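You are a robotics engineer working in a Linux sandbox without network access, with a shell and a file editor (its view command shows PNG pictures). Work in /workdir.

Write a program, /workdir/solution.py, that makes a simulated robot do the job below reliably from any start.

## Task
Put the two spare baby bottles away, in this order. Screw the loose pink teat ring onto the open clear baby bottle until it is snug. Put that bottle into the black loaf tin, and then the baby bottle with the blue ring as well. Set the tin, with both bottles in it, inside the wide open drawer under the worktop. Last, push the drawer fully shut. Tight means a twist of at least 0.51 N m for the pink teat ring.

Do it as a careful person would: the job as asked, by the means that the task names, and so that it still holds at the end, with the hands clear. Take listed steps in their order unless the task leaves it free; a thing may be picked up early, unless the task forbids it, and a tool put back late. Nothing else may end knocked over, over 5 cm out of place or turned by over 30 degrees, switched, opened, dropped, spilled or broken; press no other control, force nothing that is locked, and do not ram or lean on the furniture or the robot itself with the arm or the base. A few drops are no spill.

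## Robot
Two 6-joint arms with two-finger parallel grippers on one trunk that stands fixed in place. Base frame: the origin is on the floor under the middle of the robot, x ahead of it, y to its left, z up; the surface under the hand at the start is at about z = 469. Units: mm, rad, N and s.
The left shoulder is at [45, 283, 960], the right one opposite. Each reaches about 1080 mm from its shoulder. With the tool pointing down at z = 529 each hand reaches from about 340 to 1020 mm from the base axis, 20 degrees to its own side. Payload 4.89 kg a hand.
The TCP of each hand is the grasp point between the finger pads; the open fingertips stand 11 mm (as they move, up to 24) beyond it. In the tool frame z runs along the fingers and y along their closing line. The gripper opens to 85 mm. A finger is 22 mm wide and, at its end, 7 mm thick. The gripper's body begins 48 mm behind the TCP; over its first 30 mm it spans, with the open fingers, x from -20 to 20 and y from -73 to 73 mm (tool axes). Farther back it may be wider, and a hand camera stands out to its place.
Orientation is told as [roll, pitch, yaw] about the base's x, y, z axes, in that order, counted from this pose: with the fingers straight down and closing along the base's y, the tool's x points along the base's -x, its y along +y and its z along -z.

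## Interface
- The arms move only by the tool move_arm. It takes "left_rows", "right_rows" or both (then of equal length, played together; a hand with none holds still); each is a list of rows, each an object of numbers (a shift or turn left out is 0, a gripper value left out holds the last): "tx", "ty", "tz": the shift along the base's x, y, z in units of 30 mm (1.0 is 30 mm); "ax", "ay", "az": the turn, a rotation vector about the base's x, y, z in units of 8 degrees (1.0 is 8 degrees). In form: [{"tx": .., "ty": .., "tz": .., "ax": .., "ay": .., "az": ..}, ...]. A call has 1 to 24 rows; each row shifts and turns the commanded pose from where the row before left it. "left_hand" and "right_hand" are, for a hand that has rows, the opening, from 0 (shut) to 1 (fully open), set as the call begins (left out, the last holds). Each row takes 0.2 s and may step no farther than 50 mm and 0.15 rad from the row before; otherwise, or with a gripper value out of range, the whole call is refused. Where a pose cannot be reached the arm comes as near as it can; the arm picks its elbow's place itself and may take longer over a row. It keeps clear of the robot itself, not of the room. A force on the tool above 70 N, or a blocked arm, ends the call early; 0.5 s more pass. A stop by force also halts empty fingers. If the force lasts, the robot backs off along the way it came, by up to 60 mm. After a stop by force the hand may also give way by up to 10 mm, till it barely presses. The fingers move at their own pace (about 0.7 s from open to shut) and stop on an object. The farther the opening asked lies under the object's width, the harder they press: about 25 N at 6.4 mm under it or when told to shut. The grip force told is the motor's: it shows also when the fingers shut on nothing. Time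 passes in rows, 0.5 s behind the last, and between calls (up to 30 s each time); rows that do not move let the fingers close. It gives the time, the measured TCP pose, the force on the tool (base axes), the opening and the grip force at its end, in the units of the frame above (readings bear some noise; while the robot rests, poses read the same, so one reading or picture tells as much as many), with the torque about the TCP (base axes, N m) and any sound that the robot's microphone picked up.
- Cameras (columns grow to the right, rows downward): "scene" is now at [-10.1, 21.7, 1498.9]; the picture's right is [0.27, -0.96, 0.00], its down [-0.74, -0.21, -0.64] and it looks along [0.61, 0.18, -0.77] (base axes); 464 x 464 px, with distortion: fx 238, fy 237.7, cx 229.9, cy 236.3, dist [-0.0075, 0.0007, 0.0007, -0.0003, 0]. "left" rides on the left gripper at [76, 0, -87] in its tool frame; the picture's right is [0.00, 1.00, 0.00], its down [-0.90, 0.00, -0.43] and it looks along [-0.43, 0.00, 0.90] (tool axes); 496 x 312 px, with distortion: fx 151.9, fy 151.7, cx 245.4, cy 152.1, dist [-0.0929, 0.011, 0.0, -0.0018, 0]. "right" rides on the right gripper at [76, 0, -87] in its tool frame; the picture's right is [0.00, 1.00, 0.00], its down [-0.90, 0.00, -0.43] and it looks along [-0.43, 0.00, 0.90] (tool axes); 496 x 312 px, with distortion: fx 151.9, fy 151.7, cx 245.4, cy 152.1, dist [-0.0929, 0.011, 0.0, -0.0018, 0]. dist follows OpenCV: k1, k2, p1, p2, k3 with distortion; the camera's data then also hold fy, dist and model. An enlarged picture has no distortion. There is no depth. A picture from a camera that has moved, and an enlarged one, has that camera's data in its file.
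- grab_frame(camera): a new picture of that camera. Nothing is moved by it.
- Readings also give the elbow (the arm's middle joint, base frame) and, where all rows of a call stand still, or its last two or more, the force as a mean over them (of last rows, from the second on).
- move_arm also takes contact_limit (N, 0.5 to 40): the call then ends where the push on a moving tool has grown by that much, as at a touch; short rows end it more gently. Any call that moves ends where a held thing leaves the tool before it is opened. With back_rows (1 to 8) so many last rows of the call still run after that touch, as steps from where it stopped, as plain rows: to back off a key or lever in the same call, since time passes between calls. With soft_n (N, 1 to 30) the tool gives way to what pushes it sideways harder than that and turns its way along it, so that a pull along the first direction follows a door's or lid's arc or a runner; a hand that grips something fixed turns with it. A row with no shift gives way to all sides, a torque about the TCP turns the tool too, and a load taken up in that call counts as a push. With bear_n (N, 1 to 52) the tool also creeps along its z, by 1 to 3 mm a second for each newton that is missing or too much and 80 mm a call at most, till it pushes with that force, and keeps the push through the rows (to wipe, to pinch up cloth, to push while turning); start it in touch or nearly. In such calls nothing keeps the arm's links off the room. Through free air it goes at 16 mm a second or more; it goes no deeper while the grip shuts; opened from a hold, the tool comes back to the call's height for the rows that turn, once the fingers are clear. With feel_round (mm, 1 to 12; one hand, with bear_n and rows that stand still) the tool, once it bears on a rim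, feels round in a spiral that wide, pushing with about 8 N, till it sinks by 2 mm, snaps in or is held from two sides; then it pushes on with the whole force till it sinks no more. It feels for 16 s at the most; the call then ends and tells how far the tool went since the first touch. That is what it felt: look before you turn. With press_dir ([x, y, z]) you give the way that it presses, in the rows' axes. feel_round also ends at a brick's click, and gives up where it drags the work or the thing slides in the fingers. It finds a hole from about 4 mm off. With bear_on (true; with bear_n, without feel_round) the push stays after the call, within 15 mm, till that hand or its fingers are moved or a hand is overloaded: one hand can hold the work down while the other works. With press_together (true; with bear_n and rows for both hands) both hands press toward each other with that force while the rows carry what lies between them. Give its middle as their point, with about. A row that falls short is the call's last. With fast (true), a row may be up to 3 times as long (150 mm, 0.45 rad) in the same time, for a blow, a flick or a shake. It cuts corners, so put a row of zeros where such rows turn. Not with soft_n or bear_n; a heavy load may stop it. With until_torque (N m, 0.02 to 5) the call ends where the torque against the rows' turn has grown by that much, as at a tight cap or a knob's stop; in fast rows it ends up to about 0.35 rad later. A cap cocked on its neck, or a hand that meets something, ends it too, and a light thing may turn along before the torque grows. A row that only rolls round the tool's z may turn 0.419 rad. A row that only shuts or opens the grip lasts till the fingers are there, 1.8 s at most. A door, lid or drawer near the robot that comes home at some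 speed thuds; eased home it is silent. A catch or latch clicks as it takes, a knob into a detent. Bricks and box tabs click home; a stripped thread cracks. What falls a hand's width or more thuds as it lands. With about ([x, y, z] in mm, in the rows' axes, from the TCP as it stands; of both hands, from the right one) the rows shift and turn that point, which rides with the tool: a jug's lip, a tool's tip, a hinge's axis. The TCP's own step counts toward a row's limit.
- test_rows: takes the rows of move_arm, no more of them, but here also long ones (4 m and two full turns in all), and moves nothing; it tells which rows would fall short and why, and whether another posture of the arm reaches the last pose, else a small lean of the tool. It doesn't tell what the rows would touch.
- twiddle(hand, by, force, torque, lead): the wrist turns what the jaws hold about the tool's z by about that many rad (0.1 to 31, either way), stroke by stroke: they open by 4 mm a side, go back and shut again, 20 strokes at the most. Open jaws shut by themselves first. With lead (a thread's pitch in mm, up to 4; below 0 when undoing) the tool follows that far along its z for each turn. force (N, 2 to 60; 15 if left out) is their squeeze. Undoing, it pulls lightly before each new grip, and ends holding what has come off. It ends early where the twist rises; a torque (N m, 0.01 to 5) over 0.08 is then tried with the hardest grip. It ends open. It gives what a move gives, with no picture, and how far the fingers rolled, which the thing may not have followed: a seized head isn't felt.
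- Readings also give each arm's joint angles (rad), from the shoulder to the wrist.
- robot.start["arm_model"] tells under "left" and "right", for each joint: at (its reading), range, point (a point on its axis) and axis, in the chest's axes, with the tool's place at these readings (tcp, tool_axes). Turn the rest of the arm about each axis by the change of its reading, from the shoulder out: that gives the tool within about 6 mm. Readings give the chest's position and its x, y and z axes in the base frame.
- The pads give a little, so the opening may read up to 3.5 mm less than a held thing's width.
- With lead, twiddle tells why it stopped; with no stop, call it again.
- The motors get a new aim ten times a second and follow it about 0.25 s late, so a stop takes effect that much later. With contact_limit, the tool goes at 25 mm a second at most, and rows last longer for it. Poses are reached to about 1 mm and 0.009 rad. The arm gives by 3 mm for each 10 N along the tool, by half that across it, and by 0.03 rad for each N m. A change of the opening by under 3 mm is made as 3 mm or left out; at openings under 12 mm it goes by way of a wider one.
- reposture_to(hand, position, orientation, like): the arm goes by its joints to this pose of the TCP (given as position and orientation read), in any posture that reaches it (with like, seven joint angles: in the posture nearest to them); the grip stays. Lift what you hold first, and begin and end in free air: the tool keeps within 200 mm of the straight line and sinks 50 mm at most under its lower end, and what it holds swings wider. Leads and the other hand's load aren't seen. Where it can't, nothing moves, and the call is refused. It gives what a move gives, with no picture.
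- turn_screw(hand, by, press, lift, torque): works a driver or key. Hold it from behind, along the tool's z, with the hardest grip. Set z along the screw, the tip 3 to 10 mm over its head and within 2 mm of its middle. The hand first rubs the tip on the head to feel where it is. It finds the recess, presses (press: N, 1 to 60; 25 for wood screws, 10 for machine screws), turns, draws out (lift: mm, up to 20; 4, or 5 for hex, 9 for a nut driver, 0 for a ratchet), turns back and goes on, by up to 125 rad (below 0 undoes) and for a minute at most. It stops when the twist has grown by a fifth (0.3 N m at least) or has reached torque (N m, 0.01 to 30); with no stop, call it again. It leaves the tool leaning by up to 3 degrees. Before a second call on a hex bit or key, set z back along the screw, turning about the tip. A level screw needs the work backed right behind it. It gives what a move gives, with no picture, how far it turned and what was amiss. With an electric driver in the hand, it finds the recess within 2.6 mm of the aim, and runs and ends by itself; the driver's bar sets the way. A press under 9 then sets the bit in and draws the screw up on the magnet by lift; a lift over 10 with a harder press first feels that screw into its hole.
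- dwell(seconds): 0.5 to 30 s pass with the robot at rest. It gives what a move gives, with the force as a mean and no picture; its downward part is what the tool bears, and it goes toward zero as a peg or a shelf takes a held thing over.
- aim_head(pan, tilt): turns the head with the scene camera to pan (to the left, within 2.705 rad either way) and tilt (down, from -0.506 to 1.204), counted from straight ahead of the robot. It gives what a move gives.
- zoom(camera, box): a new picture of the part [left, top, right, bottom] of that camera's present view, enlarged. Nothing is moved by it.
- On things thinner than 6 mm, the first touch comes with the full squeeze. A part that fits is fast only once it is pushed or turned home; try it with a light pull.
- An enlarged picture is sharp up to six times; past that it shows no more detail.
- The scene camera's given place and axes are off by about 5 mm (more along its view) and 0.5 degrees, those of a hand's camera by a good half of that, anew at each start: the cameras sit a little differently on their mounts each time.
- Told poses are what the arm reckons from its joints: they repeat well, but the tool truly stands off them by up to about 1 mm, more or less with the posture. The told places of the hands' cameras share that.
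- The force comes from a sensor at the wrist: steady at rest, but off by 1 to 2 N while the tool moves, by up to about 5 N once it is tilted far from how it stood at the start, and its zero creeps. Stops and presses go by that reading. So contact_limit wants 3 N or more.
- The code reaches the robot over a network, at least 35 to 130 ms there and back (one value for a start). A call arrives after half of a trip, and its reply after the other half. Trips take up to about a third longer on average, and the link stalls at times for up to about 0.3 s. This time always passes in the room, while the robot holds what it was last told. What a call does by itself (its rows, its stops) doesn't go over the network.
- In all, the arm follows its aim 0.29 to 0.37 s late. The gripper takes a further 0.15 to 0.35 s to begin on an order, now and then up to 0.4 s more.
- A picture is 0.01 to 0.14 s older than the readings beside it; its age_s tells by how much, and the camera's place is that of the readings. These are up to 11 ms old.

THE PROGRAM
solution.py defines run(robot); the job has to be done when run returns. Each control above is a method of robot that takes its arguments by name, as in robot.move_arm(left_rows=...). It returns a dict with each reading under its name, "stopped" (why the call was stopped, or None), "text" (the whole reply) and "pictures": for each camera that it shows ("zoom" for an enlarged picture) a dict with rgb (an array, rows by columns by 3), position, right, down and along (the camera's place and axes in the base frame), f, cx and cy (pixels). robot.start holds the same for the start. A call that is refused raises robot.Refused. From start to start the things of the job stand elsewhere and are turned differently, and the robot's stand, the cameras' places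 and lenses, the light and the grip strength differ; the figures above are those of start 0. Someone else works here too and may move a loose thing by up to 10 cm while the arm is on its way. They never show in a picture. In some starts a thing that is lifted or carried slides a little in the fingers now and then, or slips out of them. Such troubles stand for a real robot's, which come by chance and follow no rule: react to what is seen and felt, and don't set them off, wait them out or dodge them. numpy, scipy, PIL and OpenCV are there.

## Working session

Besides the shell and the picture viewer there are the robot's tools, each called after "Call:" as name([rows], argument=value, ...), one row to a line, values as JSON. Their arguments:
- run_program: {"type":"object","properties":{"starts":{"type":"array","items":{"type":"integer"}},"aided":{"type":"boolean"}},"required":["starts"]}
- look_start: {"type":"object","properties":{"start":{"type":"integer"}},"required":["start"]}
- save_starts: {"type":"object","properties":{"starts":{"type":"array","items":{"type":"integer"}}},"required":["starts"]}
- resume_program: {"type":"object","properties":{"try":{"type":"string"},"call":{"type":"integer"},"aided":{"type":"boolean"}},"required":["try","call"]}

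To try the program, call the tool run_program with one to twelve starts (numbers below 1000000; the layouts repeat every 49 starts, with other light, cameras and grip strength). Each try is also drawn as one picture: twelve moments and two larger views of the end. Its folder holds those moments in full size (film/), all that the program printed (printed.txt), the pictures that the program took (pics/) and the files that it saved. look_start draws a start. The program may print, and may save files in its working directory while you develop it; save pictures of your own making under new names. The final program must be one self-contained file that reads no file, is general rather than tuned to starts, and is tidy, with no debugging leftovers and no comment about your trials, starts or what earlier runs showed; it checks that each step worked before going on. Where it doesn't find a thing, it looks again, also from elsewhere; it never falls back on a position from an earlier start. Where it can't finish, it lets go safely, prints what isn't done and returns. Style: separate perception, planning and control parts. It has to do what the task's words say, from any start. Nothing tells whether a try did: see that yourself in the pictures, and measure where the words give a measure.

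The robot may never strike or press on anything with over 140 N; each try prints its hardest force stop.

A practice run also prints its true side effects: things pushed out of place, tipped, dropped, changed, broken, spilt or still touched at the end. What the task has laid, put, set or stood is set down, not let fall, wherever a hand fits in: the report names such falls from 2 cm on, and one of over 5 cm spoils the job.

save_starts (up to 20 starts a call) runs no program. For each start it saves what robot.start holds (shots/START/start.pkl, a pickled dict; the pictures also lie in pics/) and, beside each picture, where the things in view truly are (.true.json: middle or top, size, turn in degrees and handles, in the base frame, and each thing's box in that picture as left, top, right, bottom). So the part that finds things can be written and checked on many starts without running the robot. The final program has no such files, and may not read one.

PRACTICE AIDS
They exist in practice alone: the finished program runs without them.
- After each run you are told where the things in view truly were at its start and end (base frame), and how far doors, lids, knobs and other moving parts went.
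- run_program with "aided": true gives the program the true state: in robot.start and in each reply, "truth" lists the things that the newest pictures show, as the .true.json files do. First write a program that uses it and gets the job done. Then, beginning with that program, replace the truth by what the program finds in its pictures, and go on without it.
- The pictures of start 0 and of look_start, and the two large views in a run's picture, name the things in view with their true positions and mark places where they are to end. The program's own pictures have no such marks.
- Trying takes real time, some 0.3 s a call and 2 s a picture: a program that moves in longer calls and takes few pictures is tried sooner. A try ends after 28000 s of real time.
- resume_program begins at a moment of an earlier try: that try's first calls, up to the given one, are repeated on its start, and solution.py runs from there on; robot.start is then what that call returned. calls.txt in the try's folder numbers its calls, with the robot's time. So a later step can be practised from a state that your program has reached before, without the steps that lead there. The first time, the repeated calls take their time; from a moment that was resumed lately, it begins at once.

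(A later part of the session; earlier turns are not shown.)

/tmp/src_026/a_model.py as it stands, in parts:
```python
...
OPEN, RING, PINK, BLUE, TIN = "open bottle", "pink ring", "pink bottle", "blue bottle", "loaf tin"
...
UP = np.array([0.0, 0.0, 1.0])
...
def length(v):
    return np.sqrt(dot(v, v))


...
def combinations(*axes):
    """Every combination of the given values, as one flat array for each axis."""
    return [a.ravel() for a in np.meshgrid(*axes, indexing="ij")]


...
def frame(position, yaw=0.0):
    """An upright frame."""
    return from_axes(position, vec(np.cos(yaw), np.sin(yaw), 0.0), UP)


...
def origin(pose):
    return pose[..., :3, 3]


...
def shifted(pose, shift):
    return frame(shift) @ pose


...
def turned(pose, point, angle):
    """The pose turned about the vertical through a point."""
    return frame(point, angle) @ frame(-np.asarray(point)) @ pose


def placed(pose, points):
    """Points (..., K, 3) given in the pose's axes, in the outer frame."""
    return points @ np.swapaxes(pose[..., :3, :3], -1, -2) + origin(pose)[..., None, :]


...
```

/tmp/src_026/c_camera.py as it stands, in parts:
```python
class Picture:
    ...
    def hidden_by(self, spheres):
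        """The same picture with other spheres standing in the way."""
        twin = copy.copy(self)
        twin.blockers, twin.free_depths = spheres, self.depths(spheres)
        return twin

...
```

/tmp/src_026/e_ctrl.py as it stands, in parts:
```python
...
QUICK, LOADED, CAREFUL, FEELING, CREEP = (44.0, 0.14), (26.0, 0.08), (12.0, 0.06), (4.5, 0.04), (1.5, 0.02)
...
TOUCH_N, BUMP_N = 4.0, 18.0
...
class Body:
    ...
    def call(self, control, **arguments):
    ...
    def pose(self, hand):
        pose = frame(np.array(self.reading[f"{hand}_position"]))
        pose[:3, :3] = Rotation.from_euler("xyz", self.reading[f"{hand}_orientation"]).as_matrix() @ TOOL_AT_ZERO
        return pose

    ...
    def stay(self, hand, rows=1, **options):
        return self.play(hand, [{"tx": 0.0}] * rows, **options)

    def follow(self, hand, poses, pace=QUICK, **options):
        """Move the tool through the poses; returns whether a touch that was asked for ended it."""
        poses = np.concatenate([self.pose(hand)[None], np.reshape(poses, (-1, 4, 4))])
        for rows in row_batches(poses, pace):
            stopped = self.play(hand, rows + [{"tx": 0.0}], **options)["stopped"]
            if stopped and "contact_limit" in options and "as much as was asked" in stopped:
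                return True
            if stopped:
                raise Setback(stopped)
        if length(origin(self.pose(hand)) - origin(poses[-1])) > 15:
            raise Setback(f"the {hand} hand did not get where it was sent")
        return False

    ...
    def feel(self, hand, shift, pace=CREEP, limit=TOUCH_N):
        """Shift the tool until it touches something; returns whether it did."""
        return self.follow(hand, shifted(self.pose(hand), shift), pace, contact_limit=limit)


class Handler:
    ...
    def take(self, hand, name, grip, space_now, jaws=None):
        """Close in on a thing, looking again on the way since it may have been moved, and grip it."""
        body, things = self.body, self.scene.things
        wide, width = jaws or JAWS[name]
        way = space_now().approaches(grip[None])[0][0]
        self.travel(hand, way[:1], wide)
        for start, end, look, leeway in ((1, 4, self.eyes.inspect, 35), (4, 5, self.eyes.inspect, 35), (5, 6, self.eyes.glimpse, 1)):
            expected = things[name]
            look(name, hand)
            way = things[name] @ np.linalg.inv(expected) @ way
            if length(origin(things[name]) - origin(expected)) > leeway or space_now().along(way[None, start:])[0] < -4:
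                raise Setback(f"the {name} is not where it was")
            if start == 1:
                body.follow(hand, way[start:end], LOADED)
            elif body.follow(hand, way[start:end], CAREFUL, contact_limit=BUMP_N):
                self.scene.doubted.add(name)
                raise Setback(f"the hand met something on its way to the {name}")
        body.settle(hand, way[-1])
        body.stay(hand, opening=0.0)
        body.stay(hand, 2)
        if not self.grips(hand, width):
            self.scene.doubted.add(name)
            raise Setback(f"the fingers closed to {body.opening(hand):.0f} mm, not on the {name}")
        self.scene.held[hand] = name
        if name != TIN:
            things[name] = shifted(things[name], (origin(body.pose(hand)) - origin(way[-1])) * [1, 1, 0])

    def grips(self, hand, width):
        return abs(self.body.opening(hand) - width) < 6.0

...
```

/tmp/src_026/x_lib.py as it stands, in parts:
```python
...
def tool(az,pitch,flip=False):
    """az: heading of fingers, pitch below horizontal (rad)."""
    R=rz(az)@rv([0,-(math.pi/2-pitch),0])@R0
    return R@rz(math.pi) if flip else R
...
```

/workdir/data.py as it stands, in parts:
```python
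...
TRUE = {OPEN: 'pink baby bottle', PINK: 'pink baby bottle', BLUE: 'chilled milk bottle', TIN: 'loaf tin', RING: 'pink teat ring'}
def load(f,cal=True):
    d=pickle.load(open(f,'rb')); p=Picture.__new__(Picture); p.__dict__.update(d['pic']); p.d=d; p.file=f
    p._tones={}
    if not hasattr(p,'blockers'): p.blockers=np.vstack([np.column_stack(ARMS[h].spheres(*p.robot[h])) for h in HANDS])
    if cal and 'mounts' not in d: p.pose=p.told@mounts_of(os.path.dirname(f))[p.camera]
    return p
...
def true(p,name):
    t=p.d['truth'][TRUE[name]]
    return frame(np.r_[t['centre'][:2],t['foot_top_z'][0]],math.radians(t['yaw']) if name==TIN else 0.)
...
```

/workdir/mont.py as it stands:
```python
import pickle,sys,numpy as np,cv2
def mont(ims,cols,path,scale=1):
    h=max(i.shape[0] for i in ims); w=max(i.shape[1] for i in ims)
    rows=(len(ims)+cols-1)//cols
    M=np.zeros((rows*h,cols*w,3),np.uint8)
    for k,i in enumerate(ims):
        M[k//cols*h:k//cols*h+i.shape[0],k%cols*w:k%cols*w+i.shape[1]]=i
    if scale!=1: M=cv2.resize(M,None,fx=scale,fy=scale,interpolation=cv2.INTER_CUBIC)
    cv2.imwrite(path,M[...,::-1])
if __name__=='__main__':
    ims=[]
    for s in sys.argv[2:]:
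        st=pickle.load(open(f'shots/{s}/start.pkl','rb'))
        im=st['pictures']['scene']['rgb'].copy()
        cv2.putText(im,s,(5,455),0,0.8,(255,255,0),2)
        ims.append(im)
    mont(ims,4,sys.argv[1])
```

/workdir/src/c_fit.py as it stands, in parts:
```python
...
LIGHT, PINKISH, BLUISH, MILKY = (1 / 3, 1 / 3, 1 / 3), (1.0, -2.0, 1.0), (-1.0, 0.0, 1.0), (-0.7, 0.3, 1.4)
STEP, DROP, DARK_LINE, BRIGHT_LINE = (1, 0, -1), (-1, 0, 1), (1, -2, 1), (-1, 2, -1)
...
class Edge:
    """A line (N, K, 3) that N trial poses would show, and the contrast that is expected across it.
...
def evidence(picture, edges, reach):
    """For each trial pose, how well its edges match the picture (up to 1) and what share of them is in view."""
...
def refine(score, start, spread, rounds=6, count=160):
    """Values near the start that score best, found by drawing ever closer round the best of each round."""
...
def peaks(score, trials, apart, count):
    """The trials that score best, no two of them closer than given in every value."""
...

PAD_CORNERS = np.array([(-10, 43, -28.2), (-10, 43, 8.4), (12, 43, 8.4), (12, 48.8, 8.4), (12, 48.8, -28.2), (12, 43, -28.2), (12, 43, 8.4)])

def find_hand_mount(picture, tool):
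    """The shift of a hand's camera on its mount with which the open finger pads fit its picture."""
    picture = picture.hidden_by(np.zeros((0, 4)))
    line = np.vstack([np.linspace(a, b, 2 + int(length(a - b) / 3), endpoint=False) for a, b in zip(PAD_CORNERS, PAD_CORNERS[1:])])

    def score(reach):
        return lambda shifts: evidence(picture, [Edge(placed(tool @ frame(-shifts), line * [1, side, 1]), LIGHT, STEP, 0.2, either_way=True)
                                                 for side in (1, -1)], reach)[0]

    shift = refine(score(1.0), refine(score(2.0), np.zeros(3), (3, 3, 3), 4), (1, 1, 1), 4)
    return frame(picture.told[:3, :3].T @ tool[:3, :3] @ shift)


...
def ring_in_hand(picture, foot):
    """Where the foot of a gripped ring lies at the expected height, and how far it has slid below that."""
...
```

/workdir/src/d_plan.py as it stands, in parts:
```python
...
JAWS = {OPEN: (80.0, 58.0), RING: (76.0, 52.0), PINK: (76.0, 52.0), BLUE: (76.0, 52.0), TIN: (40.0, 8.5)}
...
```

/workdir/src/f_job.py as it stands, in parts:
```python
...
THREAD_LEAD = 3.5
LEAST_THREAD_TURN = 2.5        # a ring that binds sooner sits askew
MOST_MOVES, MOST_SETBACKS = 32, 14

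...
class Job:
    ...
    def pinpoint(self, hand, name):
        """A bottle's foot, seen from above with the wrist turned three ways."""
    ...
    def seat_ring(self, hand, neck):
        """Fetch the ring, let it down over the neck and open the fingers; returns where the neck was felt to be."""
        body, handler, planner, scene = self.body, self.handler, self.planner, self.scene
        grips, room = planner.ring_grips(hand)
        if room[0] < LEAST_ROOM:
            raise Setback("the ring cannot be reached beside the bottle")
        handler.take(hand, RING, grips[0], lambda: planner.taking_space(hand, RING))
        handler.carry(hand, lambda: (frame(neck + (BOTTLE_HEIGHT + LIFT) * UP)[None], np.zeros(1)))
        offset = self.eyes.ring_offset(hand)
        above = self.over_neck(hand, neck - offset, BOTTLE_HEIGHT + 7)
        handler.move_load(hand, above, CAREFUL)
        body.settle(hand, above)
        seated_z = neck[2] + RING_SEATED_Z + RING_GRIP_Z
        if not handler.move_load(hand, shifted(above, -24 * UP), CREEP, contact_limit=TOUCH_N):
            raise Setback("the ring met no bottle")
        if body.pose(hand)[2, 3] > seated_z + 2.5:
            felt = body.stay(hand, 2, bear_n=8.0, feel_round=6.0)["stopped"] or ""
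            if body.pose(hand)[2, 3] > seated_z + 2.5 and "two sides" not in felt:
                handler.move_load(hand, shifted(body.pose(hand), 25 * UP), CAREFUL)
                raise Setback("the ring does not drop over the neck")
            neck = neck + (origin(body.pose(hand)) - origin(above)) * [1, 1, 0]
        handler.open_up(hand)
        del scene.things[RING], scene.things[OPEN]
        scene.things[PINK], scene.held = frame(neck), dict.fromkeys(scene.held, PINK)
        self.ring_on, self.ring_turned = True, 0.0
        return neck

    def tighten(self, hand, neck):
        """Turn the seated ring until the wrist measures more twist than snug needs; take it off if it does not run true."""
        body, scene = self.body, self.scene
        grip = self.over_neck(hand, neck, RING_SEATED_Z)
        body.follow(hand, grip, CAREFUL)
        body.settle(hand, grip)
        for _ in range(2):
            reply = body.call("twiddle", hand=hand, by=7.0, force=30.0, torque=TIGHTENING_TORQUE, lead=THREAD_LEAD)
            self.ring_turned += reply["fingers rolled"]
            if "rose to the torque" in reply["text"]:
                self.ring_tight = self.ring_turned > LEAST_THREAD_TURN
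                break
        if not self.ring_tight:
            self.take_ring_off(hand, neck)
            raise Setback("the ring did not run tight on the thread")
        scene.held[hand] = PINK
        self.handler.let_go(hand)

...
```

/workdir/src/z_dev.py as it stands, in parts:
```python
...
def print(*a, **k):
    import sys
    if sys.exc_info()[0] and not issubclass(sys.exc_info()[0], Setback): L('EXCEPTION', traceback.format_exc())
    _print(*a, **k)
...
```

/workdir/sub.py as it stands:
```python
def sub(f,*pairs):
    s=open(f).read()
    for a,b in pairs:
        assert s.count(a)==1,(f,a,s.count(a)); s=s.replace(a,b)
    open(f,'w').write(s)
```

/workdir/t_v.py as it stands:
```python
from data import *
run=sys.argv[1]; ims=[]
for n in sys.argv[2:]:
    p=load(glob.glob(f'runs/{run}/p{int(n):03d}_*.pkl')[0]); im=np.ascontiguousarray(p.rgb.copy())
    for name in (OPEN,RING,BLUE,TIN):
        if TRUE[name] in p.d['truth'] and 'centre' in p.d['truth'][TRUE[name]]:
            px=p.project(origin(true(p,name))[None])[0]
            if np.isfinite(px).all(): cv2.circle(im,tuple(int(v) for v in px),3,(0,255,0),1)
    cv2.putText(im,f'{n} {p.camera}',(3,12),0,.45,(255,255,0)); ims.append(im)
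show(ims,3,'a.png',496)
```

View /workdir/view/a.png

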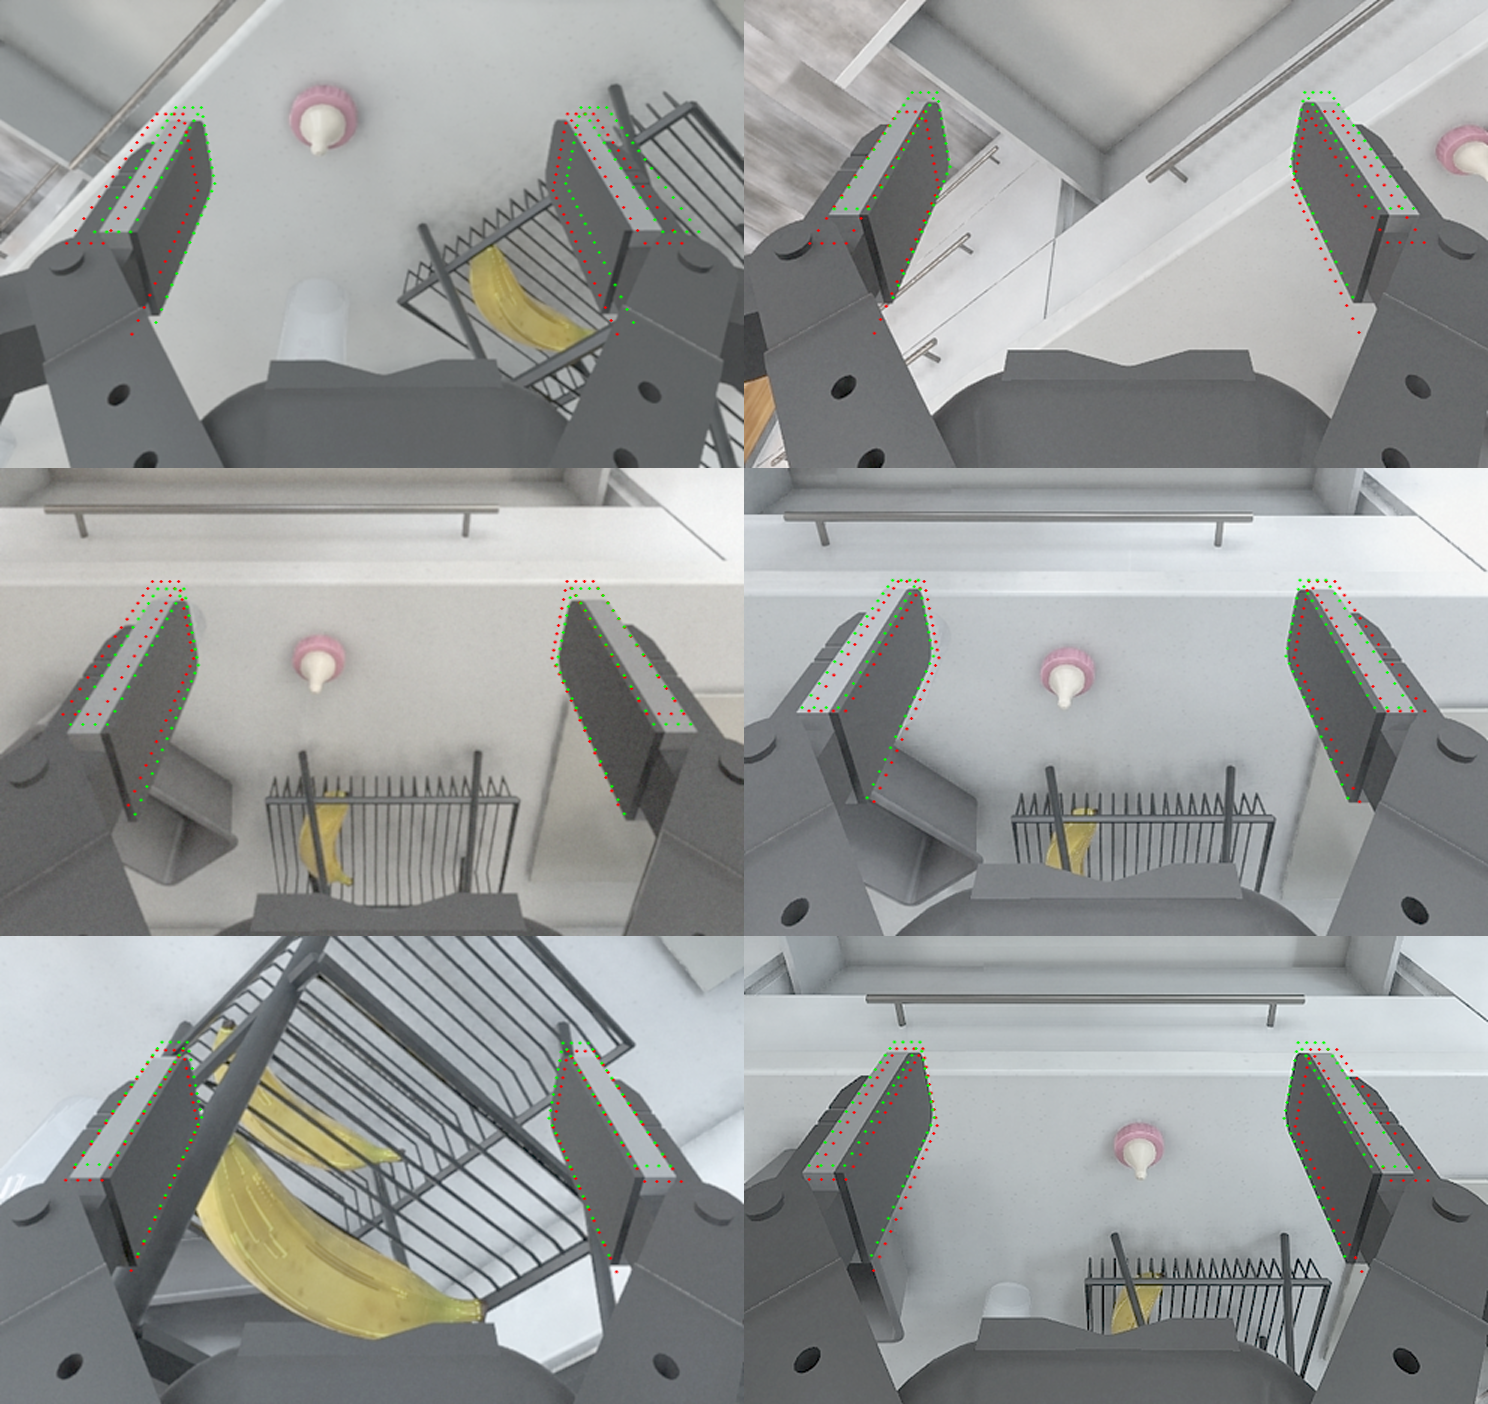

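```bash
cd /workdir; cat > t_pad3.py <<'E'
from data import *
import multiprocessing as mp
def lines(spec,step=3):
    return [(np.linspace(a,b,2+int(math.dist(a,b)/step)),*r) for a,b,*r in spec]
def make(spec,multi=True):
    L=lines(spec)
    def fit(picture,tool):
        picture=picture.hidden_by(np.zeros((0,4)))
        def score(reach):
            return lambda sh: evidence(picture,[Edge(placed(tool@frame(-sh),(l*[1,s,1])[::s]),LIGHT,STEP,.2,w,e) for l,w,e in L for s in (1,-1)],reach)[0]
        trials=np.column_stack(combinations(np.arange(-8,8.1,1),np.arange(-7,7.1,1),np.arange(-9,9.1,1.5)))
        found=np.array([refine(score(1.5),p,(.8,.8,1.2),4,100) for p in peaks(score(2.5),trials,2.5,4)])
        sh=refine(score(1.),found[np.argmax(score(1.5)(found))],(.4,.4,.6),4)
        return frame(picture.told[:3,:3].T@tool[:3,:3]@sh)
    return fit
def spec(back=-28.2,tip=8.4,signed=True,wD=3):
    e=not signed
    return [((-10,43,back),(-10,43,tip-3),1,True),((-7,43,tip),(9,43,tip),1.5,True),((12,48.8,tip-5),(12,48.8,back),.5,True),
            ((12,43,tip-5),(12,43,back),1,e),((12,43.3,back),(12,48.5,back),wD,e)]
V={'old':find_hand_mount,'multi':make([(a,b,1,True) for a,b in zip(PAD_CORNERS,PAD_CORNERS[1:])]),'unsigned':make(spec(signed=False)),'signed':make(spec()),
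   'flipped':make([(b,a,*r) for a,b,*r in spec()])}
def job(run):
    fs=sorted(glob.glob(run+'/p*_sight_pinkring.pkl'))
    if not fs: return None
    r=load(fs[-1]); p=load(f'{run}/p00{4+(r.camera=="right")}_first.pkl'); p.pose=p.told; T=origin(true(r,RING)); tool=r.d['tool']; out={}
    for k,f in V.items():
        M=f(p,p.d['tool']); r.pose=r.told@M; foot,slid=ring_in_hand(r,origin(r.d['things'][RING]))
        out[k]=np.r_[(tool[:3,:3].T@(foot-T))[:2],slid,p.d['tool'][:3,:3].T@p.told[:3,:3]@origin(M)]
    return run,out
if __name__=='__main__':
    with mp.Pool(2) as pool: R=[r for r in pool.map(job,sorted(glob.glob('runs/02[4-7]_*')),1) if r]
    for k in V:
        A=np.array([o[k] for _,o in R]); d=np.abs(A-np.median(A,0))
        print(k,'x,y,slid,shift med',np.median(A,0).round(2),'sd',A.std(0).round(2),'worst',d.max(0)[:3].round(1),[R[i][0][-3:] for i in d.argmax(0)[:3]])
E
time OMP_NUM_THREADS=1 python3 t_pad3.py; OMP_NUM_THREADS=1 python3 t_v.py 027_start391 45 46 47; ls runs/027_start391/film; python3 - <<'E'
import cv2,glob,numpy as np
a=cv2.imread('/workdir/view/a.png'); f=sorted(glob.glob('/workdir/runs/027_start391/film/*.png'))[8]; b=cv2.imread(f); h,w=b.shape[:2]; b=cv2.resize(b[int(h*.3):int(h*.65),int(w*.3):int(w*.65)],(496,496),interpolation=cv2.INTER_CUBIC)
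o=np.zeros((496,496*3,3),np.uint8); o[:a.shape[0],:992]=a[:496,:992]; o[:,992:]=b; cv2.imwrite('/workdir/view/a.png',o); print(f)
E
```

```text
old x,y,slid,shift med [-1.37  0.18 -2.28  0.7   0.06 -1.61] sd [0.8  0.86 1.15 2.12 1.63 2.65] worst [2.1 3.  6. ] ['365', '414', '414']
multi x,y,slid,shift med [-1.2   0.2  -2.39  1.2   0.08 -1.78] sd [0.86 0.75 0.76 2.13 1.55 2.78] worst [2.1 1.6 1.6] ['215', '315', '275']
unsigned x,y,slid,shift med [-0.41  0.21 -2.02  1.8   0.   -1.64] sd [0.69 0.74 0.67 2.15 1.54 2.73] worst [1.5 1.6 1.3] ['340', '315', '275']
signed x,y,slid,shift med [-0.47  0.15 -2.05  1.75  0.09 -1.03] sd [0.75 0.74 0.84 2.12 1.53 2.69] worst [1.7 1.6 2.4] ['283', '315', '212']
flipped x,y,slid,shift med [-0.22  0.25 -2.53  1.65 -0.08 -1.67] sd [2.1  1.33 1.98 2.93 1.81 3.19] worst [6.8 5.5 7.4] ['273', '330', '221']
00_0s.png
01_26s.png
02_64s.png
03_89s.png
04_112s.png
05_143s.png
06_170s.png
07_216s.png
08_280s.png
09_337s.png
10_403s.png
11_490s.png
/workdir/runs/027_start391/film/08_280s.png
real	0m30.625s
user	0m58.074s
sys	0m0.736s
```

View /workdir/view/a.png

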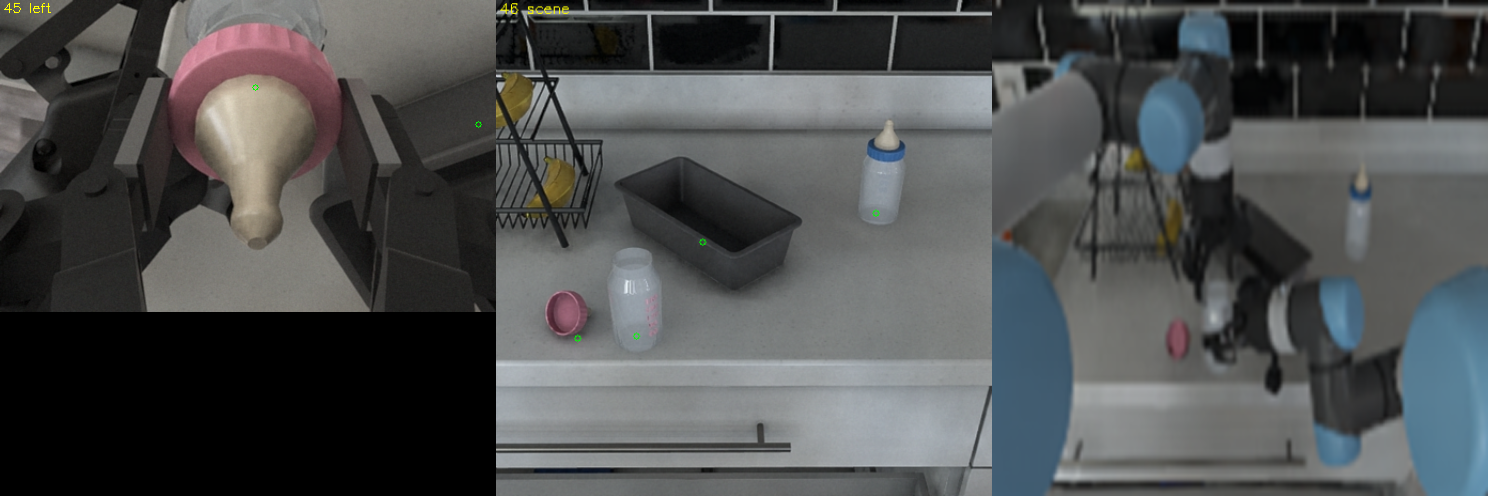

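```bash
cd /workdir; grep -n "def turned" -A8 src/a_model.py; python3 - <<'E'
from sub import sub
s=open('src/c_fit.py').read(); a=s.index("PAD_CORNERS = "); b=s.index("    return frame(picture.told[:3, :3].T @ tool")
open('src/c_fit.py','w').write(s[:a]+'''# The edges of an open finger's pad in tool axes: from, to, weight.
PAD_LINES = (((-10, 43, -28.2), (-10, 43, 5.4), 1.0), ((-7, 43, 8.4), (9, 43, 8.4), 1.5), ((12, 48.8, 3.4), (12, 48.8, -28.2), 0.5),
             ((12, 43, 3.4), (12, 43, -28.2), 1.0), ((12, 43.3, -28.2), (12, 48.5, -28.2), 3.0))
PAD_CORNERS = np.array([line[:2] for line in PAD_LINES]).reshape(-1, 3)


def find_hand_mount(picture, tool):
    """The shift of a hand's camera on its mount with which the open finger pads fit its picture."""
    picture = picture.hidden_by(np.zeros((0, 4)))
    lines = [(np.linspace(a, b, 2 + int(math.dist(a, b) / 3)) * [1, side, 1], weight) for a, b, weight in PAD_LINES for side in (1, -1)]

    def score(reach):
        return lambda shifts: evidence(picture, [Edge(placed(tool @ frame(-shifts), line), LIGHT, STEP, 0.2, weight, either_way=True)
                                                 for line, weight in lines], reach)[0]

    trials = np.column_stack(combinations(np.arange(-8.0, 11.0), np.arange(-7.0, 8.0), np.arange(-12.0, 10.0, 1.5)))
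    found = np.array([refine(score(1.5), peak, (0.8, 0.8, 1.2), 4, 100) for peak in peaks(score(2.5), trials, 2.5, 4)])
    shift = refine(score(1.0), found[np.argmax(score(1.5)(found))], (0.4, 0.4, 0.6), 4)
'''+s[b:])
sub('src/f_job.py',
('''        if body.pose(hand)[2, 3] > seated_z + 2.5:
            felt = body.stay(hand, 2, bear_n=8.0, feel_round=6.0)["stopped"] or ""
            if body.pose(hand)[2, 3] > seated_z + 2.5 and "two sides" not in felt:
''','''        if (touch_z := body.pose(hand)[2, 3]) > seated_z + 2.0:
            body.stay(hand, 2, bear_n=8.0, feel_round=6.0)
            if body.pose(hand)[2, 3] > max(seated_z + 1.5, touch_z - LEAST_RING_DROP):
'''),
("MOST_MOVES, MOST_SETBACKS","LEAST_RING_DROP = 6.5          # and so does one that sinks less from the neck's rim\nMOST_MOVES, MOST_SETBACKS"),
('''        body, scene = self.body, self.scene
        body.call("twiddle", hand=hand, by=-min(self.ring_turned, 5.0) - 2.0, force=30.0, lead=-THREAD_LEAD)
        if self.handler.grips(hand, JAWS[RING][1]):
''','''        """Undo the ring, keeping hold of it through the last of the turn, and lift it off if it comes free."""
        body, scene = self.body, self.scene
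        if self.ring_turned > 1.0:
            body.call("twiddle", hand=hand, by=0.7 - min(self.ring_turned, 5.0), force=30.0, lead=-THREAD_LEAD)
        body.shut(hand)
        grip = body.pose(hand)
        body.follow(hand, shifted(turned(grip, origin(grip), 1.2), 0.5 * UP), CAREFUL)
        if not body.feel(hand, 10 * UP, limit=2 * TOUCH_N) and self.handler.grips(hand, JAWS[RING][1]):
'''))
sub('src/e_ctrl.py',
('''        body.stay(hand, opening=0.0)
        body.stay(hand, 2)
''','''        body.shut(hand)
'''),
('''    def follow(self, hand, poses, pace=QUICK''','''    def shut(self, hand):
        self.stay(hand, opening=0.0)
        self.stay(hand, 2)

    def follow(self, hand, poses, pace=QUICK'''))
E
cat > t_pad4.py <<'E'
from data import *
import multiprocessing as mp
def job(run):
    o=[]; M={}
    for n in (4,5):
        p=load(f'{run}/p00{n}_first.pkl'); old=load(f'{run}/p009_survey.pkl').d['mounts'][p.camera]; p.pose=p.told; M[p.camera]=find_hand_mount(p,p.d['tool']); o.append(origin(M[p.camera])-origin(old))
    P=[load(f) for f in sorted(glob.glob(run+'/p*_sight_openbottle.pkl'))[:3]]; e=(0,0)
    if P and TRUE[OPEN] in P[0].d['truth']:
        for p in P: p.pose=p.told@M[p.camera]
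        f,q=pinpoint(OPEN,P,origin(P[0].d['things'][OPEN])); e=(q,length(f-origin(true(P[0],OPEN))))
    return run,o,e
if __name__=='__main__':
    with mp.Pool(2) as pool: R=pool.map(job,sorted(glob.glob('runs/02[3-7]_*')),1)
    D=np.array([o for _,o,_ in R]); m=np.median(D.reshape(-1,3),0); print('median change',m.round(1))
    for (r,o,e),d in zip(R,D):
        if length(d-m).max()>2.5 or (e[0] and (e[0]<.31 or e[1]>1.5)): print(r,d.round(1).tolist(),np.round(e,2))
    E=np.array([e for _,_,e in R if e[0]]); print(np.percentile(E,[0,10,50,90,100],axis=0).round(2).T)
E
time OMP_NUM_THREADS=1 python3 t_pad4.py
```

```text
132:def turned(pose, point, angle):
133-    """The pose turned about the vertical through a point."""
134-    return frame(point, angle) @ frame(-np.asarray(point)) @ pose
135-
136-
137-def placed(pose, points):
138-    """Points (..., K, 3) given in the pose's axes, in the outer frame."""
139-    return points @ np.swapaxes(pose[..., :3, :3], -1, -2) + origin(pose)[..., None, :]
140-
median change [-0.  -0.9 -0.1]
runs/025_start283 [[-0.0, -0.9, -0.5], [-0.1, -0.8, -0.5]] [0.34 1.55]
runs/027_start283 [[-0.0, -0.9, -0.5], [-0.1, -0.8, -0.5]] [0.34 1.54]
runs/027_start414 [[2.2, -2.3, -6.5], [0.1, -0.9, 0.1]] [0.37 0.78]
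[[0.31 0.33 0.37 0.42 0.43]
 [0.19 0.35 0.95 1.31 1.55]]
real	0m29.343s
user	0m55.451s
sys	0m1.260s
```

```bash
cd /workdir && ls && wc -l src/*
```

```text
__pycache__
build.sh
cam.py
data.py
fake.py
fakeall.sh
hm71.pkl
hm71t.pkl
mont.py
mp.py
o0.pkl
o1
o1.pkl
o2
pics
prof.py
runs
sec.py
sec2.py
shots
sol_023.py
solution.py
src
src_v2
start0
sub.py
t_22.py
t_22b.py
t_342.py
t_clut.py
t_clut2.py
t_clut3.py
t_cov.py
t_d.py
t_d2.py
t_d3.py
t_feat.py
t_feat2.py
t_fit.py
t_fm.py
t_fm2.py
t_fm3.py
t_glob.py
t_held.py
t_hm.py
t_hm2.py
t_kin.py
t_lines.py
t_lr.py
t_lr2.py
t_marg.py
t_marg2.py
t_neck.py
t_neck2.py
t_open.py
t_open2.py
t_open3.py
t_open4.py
t_open5.py
t_pad.py
t_pad2.py
t_pad3.py
t_pad4.py
t_plan.py
t_plate.py
t_q.py
t_room.py
t_s.py
t_side.py
t_stat.py
t_top.py
t_v.py
t_v1.py
t_why.py
t_x.py
tab.py
view
    80 src/_c_camera_v1.py
  1523 src/_truth_v1.py
   158 src/a_model.py
   105 src/b_kin.py
   116 src/c_camera.py
   364 src/c_fit.py
    95 src/c_scene.py
   181 src/c_see.py
   661 src/d_plan.py
    28 src/e1.py
    27 src/e2.py
    17 src/e3.py
    13 src/e4.py
    15 src/e5.py
    16 src/e6.py
     9 src/e7.py
    32 src/e8.py
   286 src/e_ctrl.py
   256 src/f_job.py
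    68 src/x_lib.py
    95 src/z_dev.py
    78 src/z_truth.py
  4223 total
```

```bash
cd /workdir && cat build.sh fakeall.sh && export OMP_NUM_THREADS=1 && time ./fakeall.sh 0 5 22 36 48 2>&1 | tail -30
```

```text
#!/bin/bash
# build.sh dev|real
cd /workdir/src
P="a_model.py b_kin.py c_scene.py c_camera.py c_fit.py c_see.py d_plan.py e_ctrl.py f_job.py"
if [ "$1" = dev ]; then cat $P z_dev.py > ../solution.py; else cat $P > ../solution.py; fi
python3 -m py_compile ../solution.py
#!/bin/bash
# fakeall.sh JIT starts...
J=$1; shift; A=(); B=(); i=0
for s in "$@"; do if (( i++ % 2 )); then B+=($s); else A+=($s); fi; done
export OMP_NUM_THREADS=1 OPENBLAS_NUM_THREADS=1
python3 fake.py $J ${A[@]} > /tmp/p0.txt 2>&1 & python3 fake.py $J ${B[@]} > /tmp/p1.txt 2>&1; wait
cat /tmp/p0.txt /tmp/p1.txt | sort -n | cut -c1-300
5 20s T332 c126 Ll Lr ob:rp55r31 ob:lp25r34 pr:rp90r35 pb:rp45r35 bb:rp75r35 lt:rp77r20 | Done
22 28s T400 c156 Ll Lr ob:rp35r35 ob:rp25r35 pr:lp90r25 pb:lp90r35 lt:lp47r13 pb:lp60r35 bb:rp30r35 lt:lp77r20 | Done
36 17s T402 c158 Ll Lr ob:rp35r31 ob:rp25r35 pr:lp90r25 bb:lp60r35 lt:lp46r5 pb:lp60r35 bb:rp45r35 lt:lp77r20 | Done
48 12s T337 c118 Ll Lr ob:rp25r35 pr:lp90r35 pb:rp60r35 bb:rp30r35 lt:lp77r20 | Done
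real	0m40.289s
user	1m15.292s
sys	0m1.499s
```

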